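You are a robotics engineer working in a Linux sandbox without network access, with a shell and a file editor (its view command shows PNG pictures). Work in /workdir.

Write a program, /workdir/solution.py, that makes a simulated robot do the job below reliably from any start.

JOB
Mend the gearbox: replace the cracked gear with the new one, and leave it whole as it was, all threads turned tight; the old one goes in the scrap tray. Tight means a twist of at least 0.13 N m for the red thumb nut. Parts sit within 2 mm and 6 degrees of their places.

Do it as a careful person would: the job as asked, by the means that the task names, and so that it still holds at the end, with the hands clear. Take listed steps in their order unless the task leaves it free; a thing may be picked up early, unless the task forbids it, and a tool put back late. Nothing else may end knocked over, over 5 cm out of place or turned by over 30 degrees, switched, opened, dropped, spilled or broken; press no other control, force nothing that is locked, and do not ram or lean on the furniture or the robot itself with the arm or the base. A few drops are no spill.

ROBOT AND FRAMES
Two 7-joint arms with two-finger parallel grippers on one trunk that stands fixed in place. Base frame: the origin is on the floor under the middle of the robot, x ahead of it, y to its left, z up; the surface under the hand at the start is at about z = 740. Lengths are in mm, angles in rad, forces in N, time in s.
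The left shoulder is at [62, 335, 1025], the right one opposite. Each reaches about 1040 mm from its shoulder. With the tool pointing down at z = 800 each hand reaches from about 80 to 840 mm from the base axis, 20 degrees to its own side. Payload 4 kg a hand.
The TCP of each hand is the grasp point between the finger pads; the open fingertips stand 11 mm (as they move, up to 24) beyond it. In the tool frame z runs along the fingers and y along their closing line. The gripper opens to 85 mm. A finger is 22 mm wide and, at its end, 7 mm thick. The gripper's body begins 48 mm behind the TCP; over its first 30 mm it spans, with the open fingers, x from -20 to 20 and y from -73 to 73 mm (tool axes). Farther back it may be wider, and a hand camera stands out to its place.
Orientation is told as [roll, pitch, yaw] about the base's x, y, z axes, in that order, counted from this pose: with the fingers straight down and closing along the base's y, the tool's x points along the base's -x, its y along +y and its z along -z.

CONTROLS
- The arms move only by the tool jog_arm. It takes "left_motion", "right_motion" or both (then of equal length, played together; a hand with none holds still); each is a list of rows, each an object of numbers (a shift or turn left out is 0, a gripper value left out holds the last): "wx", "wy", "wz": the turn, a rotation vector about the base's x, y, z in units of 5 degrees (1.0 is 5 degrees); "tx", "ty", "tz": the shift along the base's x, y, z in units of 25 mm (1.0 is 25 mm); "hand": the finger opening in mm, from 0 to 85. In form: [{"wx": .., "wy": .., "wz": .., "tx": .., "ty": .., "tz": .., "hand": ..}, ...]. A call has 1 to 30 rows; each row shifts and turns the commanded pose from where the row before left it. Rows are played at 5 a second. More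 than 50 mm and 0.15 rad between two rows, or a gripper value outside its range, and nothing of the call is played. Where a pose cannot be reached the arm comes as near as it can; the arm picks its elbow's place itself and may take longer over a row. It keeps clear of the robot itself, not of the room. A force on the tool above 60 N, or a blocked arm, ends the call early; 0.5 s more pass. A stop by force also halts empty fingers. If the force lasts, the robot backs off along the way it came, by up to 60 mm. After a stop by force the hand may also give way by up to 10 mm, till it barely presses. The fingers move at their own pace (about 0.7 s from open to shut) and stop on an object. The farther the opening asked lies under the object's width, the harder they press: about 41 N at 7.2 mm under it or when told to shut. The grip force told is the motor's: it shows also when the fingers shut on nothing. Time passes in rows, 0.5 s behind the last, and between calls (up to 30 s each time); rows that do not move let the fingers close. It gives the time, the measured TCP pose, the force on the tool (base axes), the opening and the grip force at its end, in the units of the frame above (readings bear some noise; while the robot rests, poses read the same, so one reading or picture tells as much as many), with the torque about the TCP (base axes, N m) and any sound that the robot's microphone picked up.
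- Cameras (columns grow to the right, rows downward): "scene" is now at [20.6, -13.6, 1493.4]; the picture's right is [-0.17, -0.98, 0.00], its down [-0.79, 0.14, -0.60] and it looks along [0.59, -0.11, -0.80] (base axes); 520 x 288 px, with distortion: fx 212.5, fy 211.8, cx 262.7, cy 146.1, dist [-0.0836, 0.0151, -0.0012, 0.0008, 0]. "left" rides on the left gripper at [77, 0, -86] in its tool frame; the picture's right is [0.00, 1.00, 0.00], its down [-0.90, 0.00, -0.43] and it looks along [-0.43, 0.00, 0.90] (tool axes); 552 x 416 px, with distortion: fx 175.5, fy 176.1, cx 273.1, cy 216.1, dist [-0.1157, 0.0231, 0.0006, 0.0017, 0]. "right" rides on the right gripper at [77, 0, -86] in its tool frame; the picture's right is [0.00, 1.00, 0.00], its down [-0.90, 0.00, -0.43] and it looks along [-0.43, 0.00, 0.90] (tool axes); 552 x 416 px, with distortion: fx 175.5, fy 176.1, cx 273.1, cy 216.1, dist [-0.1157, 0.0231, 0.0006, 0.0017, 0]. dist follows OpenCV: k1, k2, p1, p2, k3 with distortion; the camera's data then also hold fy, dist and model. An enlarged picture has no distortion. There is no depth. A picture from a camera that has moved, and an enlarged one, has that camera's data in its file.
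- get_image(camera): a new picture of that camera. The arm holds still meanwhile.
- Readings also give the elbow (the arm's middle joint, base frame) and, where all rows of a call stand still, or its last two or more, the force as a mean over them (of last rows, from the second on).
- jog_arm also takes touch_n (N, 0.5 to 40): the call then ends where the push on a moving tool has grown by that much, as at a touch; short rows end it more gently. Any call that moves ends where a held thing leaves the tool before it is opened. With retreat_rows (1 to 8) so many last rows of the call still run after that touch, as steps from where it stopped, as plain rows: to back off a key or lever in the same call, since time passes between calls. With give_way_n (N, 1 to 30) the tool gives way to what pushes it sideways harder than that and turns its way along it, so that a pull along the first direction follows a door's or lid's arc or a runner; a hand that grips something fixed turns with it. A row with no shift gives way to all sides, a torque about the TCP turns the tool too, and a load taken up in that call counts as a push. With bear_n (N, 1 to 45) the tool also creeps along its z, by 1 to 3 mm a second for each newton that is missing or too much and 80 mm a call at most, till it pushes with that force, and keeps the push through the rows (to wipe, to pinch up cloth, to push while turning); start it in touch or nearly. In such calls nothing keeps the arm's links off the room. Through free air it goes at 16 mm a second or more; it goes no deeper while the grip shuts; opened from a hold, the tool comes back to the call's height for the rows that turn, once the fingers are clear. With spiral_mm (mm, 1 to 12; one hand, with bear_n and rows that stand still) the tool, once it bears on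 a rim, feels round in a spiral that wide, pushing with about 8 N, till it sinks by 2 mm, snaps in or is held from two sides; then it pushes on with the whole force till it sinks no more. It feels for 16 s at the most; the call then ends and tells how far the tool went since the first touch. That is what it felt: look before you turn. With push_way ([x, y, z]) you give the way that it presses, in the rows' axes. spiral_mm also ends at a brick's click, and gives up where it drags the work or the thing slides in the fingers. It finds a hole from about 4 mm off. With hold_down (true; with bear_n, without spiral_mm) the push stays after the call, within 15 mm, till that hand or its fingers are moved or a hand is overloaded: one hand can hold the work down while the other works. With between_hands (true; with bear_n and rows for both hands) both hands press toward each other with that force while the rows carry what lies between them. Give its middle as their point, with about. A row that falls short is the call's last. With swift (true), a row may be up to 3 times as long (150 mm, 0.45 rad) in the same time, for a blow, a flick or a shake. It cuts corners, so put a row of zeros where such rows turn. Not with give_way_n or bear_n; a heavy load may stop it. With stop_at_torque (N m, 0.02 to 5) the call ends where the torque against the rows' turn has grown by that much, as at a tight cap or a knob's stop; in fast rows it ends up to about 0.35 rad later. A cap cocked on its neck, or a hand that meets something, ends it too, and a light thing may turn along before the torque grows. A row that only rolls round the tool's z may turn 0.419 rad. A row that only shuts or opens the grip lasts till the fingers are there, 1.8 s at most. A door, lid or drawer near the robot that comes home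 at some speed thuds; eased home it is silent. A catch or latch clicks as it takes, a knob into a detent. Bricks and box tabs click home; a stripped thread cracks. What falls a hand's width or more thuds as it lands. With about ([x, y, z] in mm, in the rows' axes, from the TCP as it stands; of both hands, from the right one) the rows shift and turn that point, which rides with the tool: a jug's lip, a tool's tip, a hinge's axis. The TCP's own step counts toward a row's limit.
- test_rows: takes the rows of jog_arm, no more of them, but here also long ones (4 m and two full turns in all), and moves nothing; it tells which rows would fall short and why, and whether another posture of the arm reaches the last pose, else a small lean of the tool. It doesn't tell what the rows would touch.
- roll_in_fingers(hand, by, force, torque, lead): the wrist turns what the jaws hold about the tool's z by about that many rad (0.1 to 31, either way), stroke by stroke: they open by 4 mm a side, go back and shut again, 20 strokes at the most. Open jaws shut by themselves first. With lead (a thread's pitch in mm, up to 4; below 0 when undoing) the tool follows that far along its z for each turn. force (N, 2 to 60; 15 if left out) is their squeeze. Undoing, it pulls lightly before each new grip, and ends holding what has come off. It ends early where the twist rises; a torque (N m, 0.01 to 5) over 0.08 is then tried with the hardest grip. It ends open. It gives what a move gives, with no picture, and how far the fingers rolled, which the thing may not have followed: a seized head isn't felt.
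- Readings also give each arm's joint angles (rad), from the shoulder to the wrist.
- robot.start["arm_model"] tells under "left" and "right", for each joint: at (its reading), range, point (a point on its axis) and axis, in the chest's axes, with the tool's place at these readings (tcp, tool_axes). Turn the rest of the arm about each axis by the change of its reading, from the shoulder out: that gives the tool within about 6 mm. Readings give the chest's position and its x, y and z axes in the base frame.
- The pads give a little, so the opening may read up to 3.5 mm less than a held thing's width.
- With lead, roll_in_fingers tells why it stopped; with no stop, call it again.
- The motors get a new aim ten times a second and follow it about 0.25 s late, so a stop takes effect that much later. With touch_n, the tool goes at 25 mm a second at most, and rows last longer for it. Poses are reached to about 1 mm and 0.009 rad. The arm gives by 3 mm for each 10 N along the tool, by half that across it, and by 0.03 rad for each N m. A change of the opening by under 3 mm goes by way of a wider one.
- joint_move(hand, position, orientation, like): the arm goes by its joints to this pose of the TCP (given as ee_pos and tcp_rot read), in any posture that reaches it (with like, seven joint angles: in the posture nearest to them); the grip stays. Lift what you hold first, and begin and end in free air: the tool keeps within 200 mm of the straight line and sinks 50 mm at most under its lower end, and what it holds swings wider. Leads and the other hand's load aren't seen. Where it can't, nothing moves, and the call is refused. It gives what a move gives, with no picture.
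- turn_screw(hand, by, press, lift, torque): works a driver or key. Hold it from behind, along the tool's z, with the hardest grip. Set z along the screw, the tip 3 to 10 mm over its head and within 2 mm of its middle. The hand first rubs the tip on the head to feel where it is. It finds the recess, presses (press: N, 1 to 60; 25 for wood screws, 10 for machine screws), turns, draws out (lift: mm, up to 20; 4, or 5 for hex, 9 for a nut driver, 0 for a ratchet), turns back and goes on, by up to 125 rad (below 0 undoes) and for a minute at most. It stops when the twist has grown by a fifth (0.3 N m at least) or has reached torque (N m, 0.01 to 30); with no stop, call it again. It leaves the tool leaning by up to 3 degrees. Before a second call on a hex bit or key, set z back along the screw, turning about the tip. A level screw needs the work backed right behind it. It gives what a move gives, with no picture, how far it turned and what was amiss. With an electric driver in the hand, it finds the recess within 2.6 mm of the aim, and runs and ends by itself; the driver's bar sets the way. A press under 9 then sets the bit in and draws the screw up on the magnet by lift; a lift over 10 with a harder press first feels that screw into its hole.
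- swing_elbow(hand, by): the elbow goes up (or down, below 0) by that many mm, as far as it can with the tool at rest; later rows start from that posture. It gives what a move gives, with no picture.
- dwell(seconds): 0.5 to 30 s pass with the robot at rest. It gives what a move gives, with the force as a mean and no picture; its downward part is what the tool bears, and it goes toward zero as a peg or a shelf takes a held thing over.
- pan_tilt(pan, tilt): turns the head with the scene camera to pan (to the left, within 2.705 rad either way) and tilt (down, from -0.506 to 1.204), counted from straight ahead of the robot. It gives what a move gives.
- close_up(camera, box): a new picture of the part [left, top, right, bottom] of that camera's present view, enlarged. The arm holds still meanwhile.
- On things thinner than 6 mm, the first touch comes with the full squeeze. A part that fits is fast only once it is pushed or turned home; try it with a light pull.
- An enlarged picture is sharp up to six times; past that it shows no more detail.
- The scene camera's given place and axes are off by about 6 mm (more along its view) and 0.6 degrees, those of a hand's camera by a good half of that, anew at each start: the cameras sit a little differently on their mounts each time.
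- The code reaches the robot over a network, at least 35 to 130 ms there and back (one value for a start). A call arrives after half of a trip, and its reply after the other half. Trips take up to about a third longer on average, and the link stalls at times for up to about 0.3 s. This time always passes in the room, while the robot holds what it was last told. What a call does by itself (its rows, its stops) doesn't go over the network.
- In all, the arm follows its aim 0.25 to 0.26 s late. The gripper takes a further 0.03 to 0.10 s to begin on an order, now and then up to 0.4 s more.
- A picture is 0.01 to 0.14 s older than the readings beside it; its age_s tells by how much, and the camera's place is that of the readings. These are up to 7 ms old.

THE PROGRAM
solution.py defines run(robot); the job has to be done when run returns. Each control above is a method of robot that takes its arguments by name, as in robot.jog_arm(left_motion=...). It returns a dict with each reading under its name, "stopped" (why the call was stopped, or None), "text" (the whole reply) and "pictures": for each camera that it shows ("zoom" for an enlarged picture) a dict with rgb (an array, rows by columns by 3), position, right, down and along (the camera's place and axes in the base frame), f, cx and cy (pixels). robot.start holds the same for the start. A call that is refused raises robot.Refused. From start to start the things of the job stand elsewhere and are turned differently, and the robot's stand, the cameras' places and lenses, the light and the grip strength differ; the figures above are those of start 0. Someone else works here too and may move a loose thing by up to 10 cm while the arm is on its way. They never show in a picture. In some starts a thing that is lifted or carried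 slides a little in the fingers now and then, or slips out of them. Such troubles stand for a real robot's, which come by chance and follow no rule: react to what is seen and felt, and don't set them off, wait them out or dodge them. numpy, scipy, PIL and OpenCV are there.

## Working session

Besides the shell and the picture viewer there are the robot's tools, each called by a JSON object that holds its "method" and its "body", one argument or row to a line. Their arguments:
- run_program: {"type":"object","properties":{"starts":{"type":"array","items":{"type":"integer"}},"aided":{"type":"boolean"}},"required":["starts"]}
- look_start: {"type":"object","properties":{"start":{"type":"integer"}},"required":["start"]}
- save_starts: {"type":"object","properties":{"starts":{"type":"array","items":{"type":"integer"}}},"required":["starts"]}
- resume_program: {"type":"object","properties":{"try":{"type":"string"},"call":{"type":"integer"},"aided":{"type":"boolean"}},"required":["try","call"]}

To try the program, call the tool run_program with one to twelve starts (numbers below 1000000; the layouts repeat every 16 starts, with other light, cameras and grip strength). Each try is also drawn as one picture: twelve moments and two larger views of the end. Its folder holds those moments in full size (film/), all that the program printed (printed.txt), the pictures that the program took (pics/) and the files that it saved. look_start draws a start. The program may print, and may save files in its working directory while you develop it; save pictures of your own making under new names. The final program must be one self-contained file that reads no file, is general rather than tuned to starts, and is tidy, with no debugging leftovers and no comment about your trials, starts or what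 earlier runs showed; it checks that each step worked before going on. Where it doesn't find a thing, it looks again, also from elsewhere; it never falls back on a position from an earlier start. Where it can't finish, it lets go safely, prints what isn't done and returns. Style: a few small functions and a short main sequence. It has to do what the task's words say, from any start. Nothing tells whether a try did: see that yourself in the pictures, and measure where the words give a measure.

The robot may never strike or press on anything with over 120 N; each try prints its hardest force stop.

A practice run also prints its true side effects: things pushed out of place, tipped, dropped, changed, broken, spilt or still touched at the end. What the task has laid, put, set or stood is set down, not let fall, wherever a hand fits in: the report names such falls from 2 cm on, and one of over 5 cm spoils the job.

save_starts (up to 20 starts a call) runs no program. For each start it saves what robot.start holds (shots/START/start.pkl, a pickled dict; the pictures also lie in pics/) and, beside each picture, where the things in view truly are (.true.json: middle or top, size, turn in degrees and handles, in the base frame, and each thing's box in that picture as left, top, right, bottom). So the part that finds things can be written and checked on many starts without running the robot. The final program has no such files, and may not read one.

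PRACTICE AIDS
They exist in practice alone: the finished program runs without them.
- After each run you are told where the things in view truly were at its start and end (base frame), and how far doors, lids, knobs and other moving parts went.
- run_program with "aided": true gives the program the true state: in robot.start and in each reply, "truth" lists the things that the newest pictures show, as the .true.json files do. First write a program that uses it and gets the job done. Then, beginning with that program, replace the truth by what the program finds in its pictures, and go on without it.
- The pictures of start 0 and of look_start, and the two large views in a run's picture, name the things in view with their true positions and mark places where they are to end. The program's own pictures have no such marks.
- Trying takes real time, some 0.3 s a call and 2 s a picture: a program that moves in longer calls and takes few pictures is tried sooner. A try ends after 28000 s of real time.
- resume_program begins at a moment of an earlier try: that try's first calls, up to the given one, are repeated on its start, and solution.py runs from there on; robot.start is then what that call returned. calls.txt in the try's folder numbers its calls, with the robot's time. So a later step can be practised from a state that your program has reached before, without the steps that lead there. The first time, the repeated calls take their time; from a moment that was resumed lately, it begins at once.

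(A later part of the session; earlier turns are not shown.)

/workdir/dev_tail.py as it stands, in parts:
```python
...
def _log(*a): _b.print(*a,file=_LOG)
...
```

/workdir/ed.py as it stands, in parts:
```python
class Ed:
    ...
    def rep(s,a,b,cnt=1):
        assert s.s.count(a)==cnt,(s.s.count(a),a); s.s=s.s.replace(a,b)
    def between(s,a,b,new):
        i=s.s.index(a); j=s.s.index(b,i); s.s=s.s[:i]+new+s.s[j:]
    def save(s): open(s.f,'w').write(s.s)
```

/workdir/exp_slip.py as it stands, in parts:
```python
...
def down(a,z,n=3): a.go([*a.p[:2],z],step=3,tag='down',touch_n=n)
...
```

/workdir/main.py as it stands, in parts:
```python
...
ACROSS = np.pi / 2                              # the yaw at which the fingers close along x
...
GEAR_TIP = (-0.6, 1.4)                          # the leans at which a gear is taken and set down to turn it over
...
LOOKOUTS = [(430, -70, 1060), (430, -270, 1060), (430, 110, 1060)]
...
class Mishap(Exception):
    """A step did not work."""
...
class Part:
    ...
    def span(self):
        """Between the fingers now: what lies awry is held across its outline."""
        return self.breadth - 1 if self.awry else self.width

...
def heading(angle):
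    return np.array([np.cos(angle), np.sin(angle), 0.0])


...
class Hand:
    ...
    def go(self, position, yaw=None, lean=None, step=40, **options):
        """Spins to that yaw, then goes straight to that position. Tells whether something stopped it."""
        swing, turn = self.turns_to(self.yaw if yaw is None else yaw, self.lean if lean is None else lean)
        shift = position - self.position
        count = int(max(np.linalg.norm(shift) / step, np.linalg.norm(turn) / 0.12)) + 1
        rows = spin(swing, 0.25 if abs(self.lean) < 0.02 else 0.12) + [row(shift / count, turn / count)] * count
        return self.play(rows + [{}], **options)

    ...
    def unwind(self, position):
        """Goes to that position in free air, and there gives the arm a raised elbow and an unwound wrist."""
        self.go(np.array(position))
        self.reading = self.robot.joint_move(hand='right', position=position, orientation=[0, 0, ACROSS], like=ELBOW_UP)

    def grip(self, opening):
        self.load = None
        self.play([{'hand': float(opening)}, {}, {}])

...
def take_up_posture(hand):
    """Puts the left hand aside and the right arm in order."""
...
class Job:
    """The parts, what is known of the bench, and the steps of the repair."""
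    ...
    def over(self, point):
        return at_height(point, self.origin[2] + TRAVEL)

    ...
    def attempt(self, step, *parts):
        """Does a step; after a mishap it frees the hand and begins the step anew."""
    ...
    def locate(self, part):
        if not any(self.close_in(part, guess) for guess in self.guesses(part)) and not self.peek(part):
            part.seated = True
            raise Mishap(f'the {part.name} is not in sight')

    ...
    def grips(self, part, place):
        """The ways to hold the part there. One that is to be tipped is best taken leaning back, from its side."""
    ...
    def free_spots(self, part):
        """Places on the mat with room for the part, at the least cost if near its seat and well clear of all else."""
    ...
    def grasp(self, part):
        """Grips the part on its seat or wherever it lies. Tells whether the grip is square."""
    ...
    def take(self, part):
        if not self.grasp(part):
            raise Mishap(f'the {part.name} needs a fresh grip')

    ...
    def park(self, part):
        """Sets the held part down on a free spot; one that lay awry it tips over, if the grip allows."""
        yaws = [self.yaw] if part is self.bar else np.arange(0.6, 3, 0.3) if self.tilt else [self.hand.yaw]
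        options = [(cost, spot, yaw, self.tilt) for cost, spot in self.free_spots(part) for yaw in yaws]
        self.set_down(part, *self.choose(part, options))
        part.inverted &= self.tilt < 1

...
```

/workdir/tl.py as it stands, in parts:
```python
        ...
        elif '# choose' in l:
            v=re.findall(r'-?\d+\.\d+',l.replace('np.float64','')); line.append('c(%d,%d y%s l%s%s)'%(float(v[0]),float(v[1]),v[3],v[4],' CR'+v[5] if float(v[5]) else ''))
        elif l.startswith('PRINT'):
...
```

```bash
cd /workdir; cat inj_tail.py; cat inj2.py; cat el.py; diff main_v5b.py main.py
```

```text
# ---- fault injection (development only)
import random as _rd
_ARM={'on':None}
_attempt=Job.attempt
def _att(s,step,*parts):
    if parts:
        _rd.seed(str((s.origin.round(3).tolist(),step.__name__,parts[0].name,parts[0].along)))
        _ARM['on']=_rd.choice(['rise']*2+['follow']*6+['lower']*2) if _rd.random()<_P.get(parts[0].name,1) else None
        if step.__name__=='put_on' and _ARM['on']=='lower': _ARM['on']='follow'
    return _attempt(s,step,*parts)
_att.__name__='attempt'; Job.attempt=_att
_P={}
_play=Hand.play
def play(s,rows,**o):
    f=_sys._getframe(1); st=[]
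    while f: st.append(f.f_code.co_name); f=f.f_back
    if s.load and _ARM['on'] in st and ('carry' in st or 'set_down' in st):
        k=_rd.randrange(max(len(rows)-1,1)); _ARM['on']=None
        rows=[dict(r) for r in rows[:k+3]][:28]; k=min(k,len(rows)-1); rows[k]['hand']=s.reading['right_grip_width']+5
        rows+=[{},{'hand':0.0}]
        _log('INJECT',s.load.name,st[:3],k,len(rows))
    return _play(s,rows,**o)
Hand.play=play
def print(*a): _log('PRINT',*a)
import subprocess,sys,os
o=subprocess.run(['python3','inj.py']+sys.argv[1:],capture_output=True,text=True,env=dict(os.environ,W='100000')).stdout
for blk in o.split('== ')[1:]:
    L=blk.strip().split('\n'); s=L[-1].strip(); print(L[0],len(L)-1,'drops;',s[:330],'...' if len(s)>330 else '',s[330:][-70:])
import re,sys,glob,numpy as np
from scipy.spatial.transform import Rotation as R
S=np.array([62,-335,1025.])
def rows(r):
    for l in open(r+'/log.txt'):
        m=re.match(r'(\d+) (\S*) ([\d.]+) (\[.*?\]) (\[.*?\]) F .* j7 (\S+) el (\[.*?\])',l)
        if m:
            p=np.array(eval(m[4])); rot=R.from_euler('xyz',eval(m[5])); e=np.array(eval(m[7])); w=p+309*rot.apply([0,0,1])
            a=(w-S)/np.linalg.norm(w-S); up=np.array([0,0,1])-a[2]*a; up/=np.linalg.norm(up); side=np.cross(a,up)
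            yield int(m[1]),m[2],p,rot.as_euler('ZYX')[0]%(2*np.pi),e,np.arctan2((e-S)@side,(e-S)@up),'leant' in l
if __name__=='__main__':
  for r in sys.argv[1:]:
    y0=float(re.search(r'# find_gearbox \(\[[^,]*, ([^,]*)',open(r+'/log.txt').read())[1])
    ph=[];last=None
    for n,st,p,yaw,e,sw,le in rows(r):
        k=st.split('>')[0]
        if k!=last: ph.append([k,[],[]]); last=k
        ph[-1][1].append((e[1]-y0,e[0]))
        if abs(yaw-1.57)<.05: ph[-1][2].append(sw)
    print(r[5:],' '.join('%s %d/%s'%(k.split(':')[-1][:3],min(a)[0],'%.2f'%b[-1] if b else '') for k,a,b in ph))
28a29
> GEAR_TIP = (-0.6, 1.4)                          # the leans at which a gear is taken and set down to turn it over
76,77c77,78
<     toppled: bool = False
<     inverted: bool = False      # it is to be tipped over twice, the same way
---
>     toppled: bool = False       # it lies on its side
>     inverted: bool = False      # it lies upside down
87a89,93
>     def span(self):
>         """Between the fingers now: what lies awry is held across its outline."""
>         return self.breadth - 1 if self.awry else self.width
> 
>     @property
89c95
<         return self.width + 14
---
>         return self.span + 14
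271c277
<     """What looks like that gear, flat or askew on top of something. A worn one has a dark ring inside its teeth."""
---
>     """What looks like that gear, be it flat or askew. A worn one has a dark ring inside its teeth."""
277c283
<              if -5 < blob.length - gear.length < 16 and blob.breadth > 0.75 * blob.length]
---
>              if -5 < blob.length - gear.length < 16 and blob.breadth > 0.6 * blob.length]
315,316c321,324
<     height = (1.2 if part.awry else part.reach) + 11 * abs(np.sin(lean))
<     fingertip = place + height * UP - 5 * np.sin(lean) * heading(yaw)
---
>     reach = part.reach
>     if part.awry:
>         reach = 23 if lean == GEAR_TIP[1] else max(part.height - 18, 1.2)
>     fingertip = place + (reach + 11 * abs(np.sin(lean))) * UP - 5 * np.sin(lean) * heading(yaw)
356c364
<         widths = np.array([part.width, part.height if part.toppled else part.width])
---
>         widths = np.array([part.span, part.height if part.toppled else part.span])
421a430,434
>     def unwind(self, position):
>         """Goes to that position in free air, and there gives the arm a raised elbow and an unwound wrist."""
>         self.go(np.array(position))
>         self.reading = self.robot.joint_move(hand='right', position=position, orientation=[0, 0, ACROSS], like=ELBOW_UP)
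> 
447c460
<     """Puts the left hand aside and gives the right arm a raised elbow and an unwound wrist."""
---
>     """Puts the left hand aside and the right arm in order."""
452,455c465
<     middle = np.array([440.0, -240.0, 1090.0])
<     hand.go(middle)
<     hand.reading = hand.robot.joint_move(hand='right', position=middle.tolist(), orientation=[0, 0, ACROSS],
<                                          like=ELBOW_UP)
---
>     hand.unwind([440, -240, 1090])
472c482,483
<         self.parts = [*self.nuts, self.bar, self.sleeve, self.green, self.cracked, self.new, self.tray]
---
>         self.gears = [self.green, self.cracked, self.new]
>         self.parts = [*self.nuts, self.bar, self.sleeve, *self.gears, self.tray]
489c500
<         """Lifts the hand to that height over the bench; from the edge of the deck it first draws away."""
---
>         """Draws the hand away from the deck's edge, lifts it to that height, and rights a flipped wrist."""
499a511,512
>         if hand.reading['right_joint angles'][5] < 0:
>             hand.unwind([440, -50, 1090])
519c532
<         for tries_left in range(9, -1, -1):
---
>         for tries_left in range(11, -1, -1):
642,644c655,658
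<                 part.place, part.toppled = guess, part.small and blob.length > 1.3 * blob.breadth
<                 turn = blob.angle + ACROSS * (part.toppled and part.height < part.breadth) - part.angle
<                 part.angle += np.arctan(np.tan(turn))
---
>                 part.toppled = part.length < 100 and blob.length > 1.25 * blob.breadth
>                 part.inverted &= apart(guess, part.place) < 25
>                 part.place = at_height(guess, top[2] - part.rim) if part.awry else guess
>                 part.angle = blob.angle + ACROSS * (part.toppled and part.height < part.breadth)
655c669
<         blobs = (spot_gears if part in (self.green, self.cracked, self.new) else spot_shapes)(view, part, top)
---
>         blobs = (spot_gears if part in self.gears else spot_shapes)(view, part, top)
712,714c726,727
<             turn = yaw - part.angle
<             skew = abs(np.sin(turn)) + abs(np.sin(2 * turn)) + 5 * (part.inverted and np.cos(turn) < 0)
<             return 150 * skew * part.toppled + 200 * abs(lean + 0.42 * part.awry)
---
>             skew = abs(np.sin(yaw - part.angle)) + abs(np.sin(2 * (yaw - part.angle)))
>             return 150 * skew * part.toppled + 200 * abs(lean - best_lean)
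715a729
>         best_lean = part.awry * (-0.42 if part.small else GEAR_TIP[0])
717c731
<         leans = np.arange(-8, 20) * 0.06
---
>         leans = np.arange(min(best_lean, -0.48), 1.15, 0.06).round(2)
763c777
<             part.seated = False
---
>             part.seated, part.inverted = False, part in self.gears and not (part.seated or part.awry)
767c781,783
<         hand.load, self.tilt = part, lean + ACROSS * (part.awry and lean < -0.33)
---
>         hand.load, self.tilt = part, lean
>         if part.awry and lean < -0.33:
>             self.tilt = lean + ACROSS if part.small else GEAR_TIP[1]
789c805
<         part.inverted &= not (part.toppled and self.tilt > 1)
---
>         part.inverted &= self.tilt < 1
```

```bash
cd /workdir; cp main.py main_v6.py; cat > e7.py <<'E'
from ed import Ed
e=Ed()
e.rep('''GEAR_TIP = (-0.6, 1.4)                          # the leans at which a gear is taken and set down to turn it over
''','')
e.rep('''ELBOW_UP = [''','''ROOMY = np.array([450.0, 30.0, 0.0])            # short of this, a hand that leans inward swings the elbow out
ELBOW_UP = [''')
e.rep('''    @property
    def opening(self):
        return self.span + 14
''','''    @property
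    def opening(self):
        return self.span + 14

    @property
    def tipping(self):
        """The leans at which it is best taken and set down. They differ if it has to be tipped over."""
        if not self.awry:
            return 0.0, 0.0
        return (-0.42, 1.15) if self.small else (0.0 if self.toppled else -0.6, 1.4)
''')
e.rep('''    reach = part.reach
    if part.awry:
        reach = 23 if lean == GEAR_TIP[1] else max(part.height - 18, 1.2)
''','''    on_edge = lean > 1.3
    reach = part.breadth / 2 - 4.5 if on_edge else max(part.height - 18, 1.2) if part.awry else part.reach
''')
e.between('''    def unwind(self, position):''','''    def grip(self, opening):''','')
e.rep('''    """Puts the left hand aside and the right arm in order."""''','''    """Puts the left hand aside and gives the right arm a raised elbow and an unwound wrist."""''')
e.rep('''    hand.unwind([440, -240, 1090])
''','''    middle = [440.0, -240.0, 1090.0]
    hand.go(np.array(middle))
    hand.reading = hand.robot.joint_move(hand='right', position=middle, orientation=[0, 0, ACROSS], like=ELBOW_UP)
''')
e.rep('''        """Draws the hand away from the deck's edge, lifts it to that height, and rights a flipped wrist."""''','''        """Draws the hand away from the deck's edge, lifts it to that height over the bench and sets it upright."""''')
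e.rep('''        if abs(hand.lean) > 0.1 and not hand.load:
            hand.go(hand.position, lean=0.0)
        if hand.reading['right_joint angles'][5] < 0:
            hand.unwind([440, -50, 1090])
''','''        if abs(hand.lean) > 0.1 and hand.load is not self.bar:
            hand.go(hand.position, lean=0.0)
''')
e.between('''    def grips(self, part, place):''','''    def free_spots(self, part):''','''    def grips(self, part, place):
        """The ways to hold the part there. One that is toppled is best taken from its side."""
        def cost(yaw, lean):
            skew = abs(np.sin(yaw - part.angle)) + abs(np.sin(2 * (yaw - part.angle)))
            inward = np.maximum(-lean * heading(yaw), 0) @ np.maximum(ROOMY - place, 0)
            return 150 * skew * part.toppled + 200 * abs(lean - part.tipping[0]) + 2 * inward

        yaws = part.angle + np.arange(-2 * np.pi, 2 * np.pi, np.pi if part is self.bar else np.pi / 16)
        leans = np.arange(min(part.tipping[0], -0.48), 1.15, 0.06).round(2)
        return [(cost(yaw, lean), place, yaw, lean) for yaw in yaws if -0.05 < yaw < 3.6 for lean in leans]

''')
e.rep('''        obstacles, free = self.obstacles(part), np.flatnonzero(np.minimum(wide, room) > 15)
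''','''        costs += part.awry * np.maximum(-spots[:, 1], 0)
        obstacles, free = self.obstacles(part), np.flatnonzero(np.minimum(wide, room) > 15)
''')
e.rep('''        hand.load, self.tilt = part, lean
        if part.awry and lean < -0.33:
            self.tilt = lean + ACROSS if part.small else GEAR_TIP[1]
''','''        hand.load, self.tilt = part, part.tipping[1] if part.awry and lean < part.tipping[0] + 0.1 else lean
''')
e.rep('''        yaws = [self.yaw] if part is self.bar else np.arange(0.6, 3, 0.3) if self.tilt else [self.hand.yaw]
''','''        yaws = np.arange(0.6, 3, 0.3) if self.tilt or part.awry else [self.hand.yaw]
        yaws = [self.yaw] if part is self.bar else yaws
''')
e.save()
E
cat ed.py; python3 e7.py; diff main_v6.py main.py | head -120
```

```text
class Ed:
    def __init__(s,f='main.py'): s.f=f; s.s=open(f).read()
    def rep(s,a,b,cnt=1):
        assert s.s.count(a)==cnt,(s.s.count(a),a); s.s=s.s.replace(a,b)
    def between(s,a,b,new):
        i=s.s.index(a); j=s.s.index(b,i); s.s=s.s[:i]+new+s.s[j:]
    def save(s): open(s.f,'w').write(s.s)
22a23
> ROOMY = np.array([450.0, 30.0, 0.0])            # short of this, a hand that leans inward swings the elbow out
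29d29
< GEAR_TIP = (-0.6, 1.4)                          # the leans at which a gear is taken and set down to turn it over
96a97,103
>     @property
>     def tipping(self):
>         """The leans at which it is best taken and set down. They differ if it has to be tipped over."""
>         if not self.awry:
>             return 0.0, 0.0
>         return (-0.42, 1.15) if self.small else (0.0 if self.toppled else -0.6, 1.4)
> 
321,323c328,329
<     reach = part.reach
<     if part.awry:
<         reach = 23 if lean == GEAR_TIP[1] else max(part.height - 18, 1.2)
---
>     on_edge = lean > 1.3
>     reach = part.breadth / 2 - 4.5 if on_edge else max(part.height - 18, 1.2) if part.awry else part.reach
430,434d435
<     def unwind(self, position):
<         """Goes to that position in free air, and there gives the arm a raised elbow and an unwound wrist."""
<         self.go(np.array(position))
<         self.reading = self.robot.joint_move(hand='right', position=position, orientation=[0, 0, ACROSS], like=ELBOW_UP)
< 
460c461
<     """Puts the left hand aside and the right arm in order."""
---
>     """Puts the left hand aside and gives the right arm a raised elbow and an unwound wrist."""
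465c466,468
<     hand.unwind([440, -240, 1090])
---
>     middle = [440.0, -240.0, 1090.0]
>     hand.go(np.array(middle))
>     hand.reading = hand.robot.joint_move(hand='right', position=middle, orientation=[0, 0, ACROSS], like=ELBOW_UP)
500c503
<         """Draws the hand away from the deck's edge, lifts it to that height, and rights a flipped wrist."""
---
>         """Draws the hand away from the deck's edge, lifts it to that height over the bench and sets it upright."""
509c512
<         if abs(hand.lean) > 0.1 and not hand.load:
---
>         if abs(hand.lean) > 0.1 and hand.load is not self.bar:
511,512d513
<         if hand.reading['right_joint angles'][5] < 0:
<             hand.unwind([440, -50, 1090])
724c725
<         """The ways to hold the part there. One that is to be tipped is best taken leaning back, from its side."""
---
>         """The ways to hold the part there. One that is toppled is best taken from its side."""
727c728,729
<             return 150 * skew * part.toppled + 200 * abs(lean - best_lean)
---
>             inward = np.maximum(-lean * heading(yaw), 0) @ np.maximum(ROOMY - place, 0)
>             return 150 * skew * part.toppled + 200 * abs(lean - part.tipping[0]) + 2 * inward
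729d730
<         best_lean = part.awry * (-0.42 if part.small else GEAR_TIP[0])
731c732
<         leans = np.arange(min(best_lean, -0.48), 1.15, 0.06).round(2)
---
>         leans = np.arange(min(part.tipping[0], -0.48), 1.15, 0.06).round(2)
742a744
>         costs += part.awry * np.maximum(-spots[:, 1], 0)
781,783c783
<         hand.load, self.tilt = part, lean
<         if part.awry and lean < -0.33:
<             self.tilt = lean + ACROSS if part.small else GEAR_TIP[1]
---
>         hand.load, self.tilt = part, part.tipping[1] if part.awry and lean < part.tipping[0] + 0.1 else lean
802c802,803
<         yaws = [self.yaw] if part is self.bar else np.arange(0.6, 3, 0.3) if self.tilt else [self.hand.yaw]
---
>         yaws = np.arange(0.6, 3, 0.3) if self.tilt or part.awry else [self.hand.yaw]
>         yaws = [self.yaw] if part is self.bar else yaws
```

```bash
cd /workdir; cat exp_nut_tail.py; tail -5 runs/024_start0/printed.txt; grep -E "PRINT|# choose|# close" runs/024_start0/log.txt | sed 's/np.float64//g' | cut -c1-140 | head -50
```

```text
import builtins as _b
_L=open('log.txt','w',buffering=1)
def P(*a): _b.print(*a,file=_L)
def show(h,tag):
    r=h.reading
    P(tag,r['t'],r['right_ee_pos'],r['right_tcp_rot'],'F',r.get('right_mean force',r['right_contact_force']),'M',r['right_moment'],'w',r['right_grip_width'],r['right_finger_force'],r['stopped'] and r['stopped'][:50], [l for l in r['text'].split('\n') if 'rolled' in l or 'twist' in l or 'sound' in l])
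def T(h,y):
    r=h.robot.close_up(camera='right',box=[230,215,316,300])
    P('    T',[(t['centre'],t['yaw'],t['tilt']) for t in r['truth'] if 'nut' in t['name'] and abs(t['centre'][1]-y)<20])
def run(robot):
    job=Job(robot); h=job.hand
    job.origin=np.array([584.32,-59.96,740.06]); job.yaw=1.5694
    if robot.start['t']<800:
        nut=job.nuts[0]; y=-162
        T(h,y)
        h.play(job.regrip(nut,2.0,0)+[{},{}]); show(h,'grip'); T(h,y)
        for i in range(14):
            h.play(spin(-.08,.04)+[{},{},{}]); show(h,'turn'); T(h,y)
            if abs(h.reading['right_moment'][2])>.4: break
        h.grip(30); T(h,y)
    else:
        nut=job.nuts[1]; y=42; turned=0; rows=[]; start=5.7
        T(h,y)
        for i in range(26):
            if rows: h.play(rows+[{}]); show(h,'grip'); T(h,y)
            s=h.play(spin(-STROKE)+[{}],stop_at_torque=SNUG); show(h,'stroke%d'%i); T(h,y)
            turned+=LOW_YAW+STROKE-h.yaw
            rows=job.regrip(nut,LOW_YAW+STROKE,max(2*np.pi*start-turned,0))
the thumb nut needs a fresh grip
the thumb nut is upside down
the thumb nut needs a fresh grip
the thumb nut needs a fresh grip
the thumb nut needs a fresh grip
  # choose ('thumb nut', [-75.0, 140.0, 0.0], [2.94, 0.0], 'crowd', (0.0))
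  # close_in ('thumb nut', True, [442.9, -134.3, 740.0], (3.142), False)
  # choose ('thumb nut', [-74.0, 141.0, 0.0], [1.57, -0.42], 'crowd', (0.0))
PRINT the thumb nut needs a fresh grip
  # choose ('thumb nut', [-75.0, 140.0, 0.0], [1.8, 1.15], 'crowd', (0.0))
  # close_in ('thumb nut', True, [443.5, -138.4, 740.0], (1.816), True)
  # choose ('thumb nut', [-78.0, 140.0, 0.0], [1.82, -0.42], 'crowd', (0.0))
PRINT the thumb nut needs a fresh grip
  # choose ('thumb nut', [-225.0, 90.0, 0.0], [1.8, 1.15], 'crowd', (0.0))
PRINT something is in the way of the thumb nut
  # choose ('thumb nut', [-15.0, 140.0, 0.0], [2.1, 1.15], 'crowd', (0.0))
  # close_in ('thumb nut', True, [444.0, -76.0, 740.0], (3.142), False)
  # choose ('thumb nut', [-16.0, 140.0, 0.0], [1.57, 0.0], 'crowd', (0.0))
PRINT the thumb nut is upside down
  # choose ('thumb nut', [-75.0, 140.0, 0.0], [2.96, 0.0], 'crowd', (0.0))
  # close_in ('thumb nut', True, [442.3, -135.1, 740.0], (3.142), False)
  # choose ('thumb nut', [-75.0, 141.0, 0.0], [1.57, -0.42], 'crowd', (0.0))
PRINT the thumb nut needs a fresh grip
  # choose ('thumb nut', [-75.0, 140.0, 0.0], [1.8, 1.15], 'crowd', (0.0))
  # close_in ('thumb nut', True, [441.7, -139.2, 740.0], (1.782), True)
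  # choose ('thumb nut', [-79.0, 142.0, 0.0], [1.78, -0.42], 'crowd', (0.0))
PRINT the thumb nut needs a fresh grip
  # choose ('thumb nut', [-15.0, 140.0, 0.0], [2.1, 1.15], 'crowd', (0.0))
  # close_in ('thumb nut', True, [444.0, -76.2, 740.0], (3.142), False)
  # choose ('thumb nut', [-16.0, 140.0, 0.0], [1.57, 0.0], 'crowd', (0.0))
  # choose ('thumb nut', [165.0, 130.0, 0.0], [2.95, 0.0], 'crowd', (0.0))
  # close_in ('thumb nut', True, [453.9, 105.6, 740.0], (3.142), False)
  # choose ('thumb nut', [166.0, 130.0, -0.0], [1.57, -0.42], 'crowd', (0.0))
PRINT the thumb nut needs a fresh grip
  # choose ('thumb nut', [75.0, 140.0, 0.0], [2.4, 1.15], 'crowd', (0.0))
  # close_in ('thumb nut', True, [445.1, 13.1, 740.0], (2.356), True)
  # choose ('thumb nut', [73.0, 139.0, 0.0], [2.36, -0.3], 'crowd', (0.0))
PRINT the thumb nut needs a fresh grip
  # choose ('thumb nut', [165.0, 130.0, 0.0], [1.5, -0.3], 'crowd', (0.0))
  # close_in ('thumb nut', True, [453.7, 105.9, 740.0], (1.488), True)
  # choose ('thumb nut', [166.0, 130.0, 0.0], [1.49, -0.42], 'crowd', (0.0))
PRINT the thumb nut needs a fresh grip
  # choose ('thumb nut', [75.0, 140.0, 0.0], [2.4, 1.15], 'crowd', (0.0))
  # close_in ('thumb nut', True, [444.3, 13.2, 740.0], (3.142), False)
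  # choose ('thumb nut', [73.0, 139.0, 0.0], [1.57, 0.0], 'crowd', (0.0))
PRINT the thumb nut is upside down
  # choose ('thumb nut', [165.0, 130.0, 0.0], [2.95, 0.0], 'crowd', (0.0))
  # close_in ('thumb nut', True, [454.3, 105.1, 740.0], (3.142), False)
  # choose ('thumb nut', [165.0, 129.0, 0.0], [1.57, -0.42], 'crowd', (0.0))
PRINT the thumb nut needs a fresh grip
  # choose ('thumb nut', [75.0, 140.0, 0.0], [2.4, 1.15], 'crowd', (0.0))
  # close_in ('thumb nut', True, [447.0, 12.4, 740.0], (2.356), True)
  # choose ('thumb nut', [72.0, 137.0, 0.0], [2.36, -0.3], 'crowd', (0.0))
PRINT the thumb nut needs a fresh grip
  # choose ('thumb nut', [165.0, 130.0, 0.0], [1.5, -0.3], 'crowd', (0.0))
```

```bash
cd /workdir; cat > flip_tail.py <<'E'

_span=Part.span.fget
Part.span=property(lambda p: p.width if getattr(p,'hub',0) else _span(p))
def _flip(robot):
    job=Job(robot); hand=job.hand; take_up_posture(hand); job.attempt(job.find_gearbox)
    def again(part):
        job.take(part); job.park(part)
    def tip(part):
        job.locate(part); part.inverted=True; part.hub=1
        try:
            job.grasp(part); t=job.tilt; job.park(part)
        finally: part.hub=0
        if t<1: raise Mishap('not tipped yet')
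    def nut_again(nut):
        job.take(nut); job.park(nut)
    try:
        for k in range(2):
            job.attempt(tip,job.new); print('TIPPED'); job.attempt(again,job.new); print('RIGHTED')
        nut=job.nuts[0]
        job.attempt(job.take_off,nut); job.attempt(tip,nut); print('TIPPED nut'); job.attempt(job.put_on,nut); print('RIGHTED nut')
        for part in (*job.nuts,job.bar,job.sleeve,job.green): job.attempt(job.take_off,part)
        for part in (job.green,job.green,job.sleeve,job.green):
            job.attempt(tip,part); print('TIPPED',part.name); job.attempt(again,part); print('RIGHTED')
    except Mishap as m: print('Stopped',m)
    job.hand.go(np.array(LOOKOUTS[0]), ACROSS, 0.0)
_main=_flip
def print(*a): _log('PRINT',*a)
E
cat main.py dev_tail.py flip_tail.py > solution.py; python3 -c "import solution"
```

```text
(no output)
```

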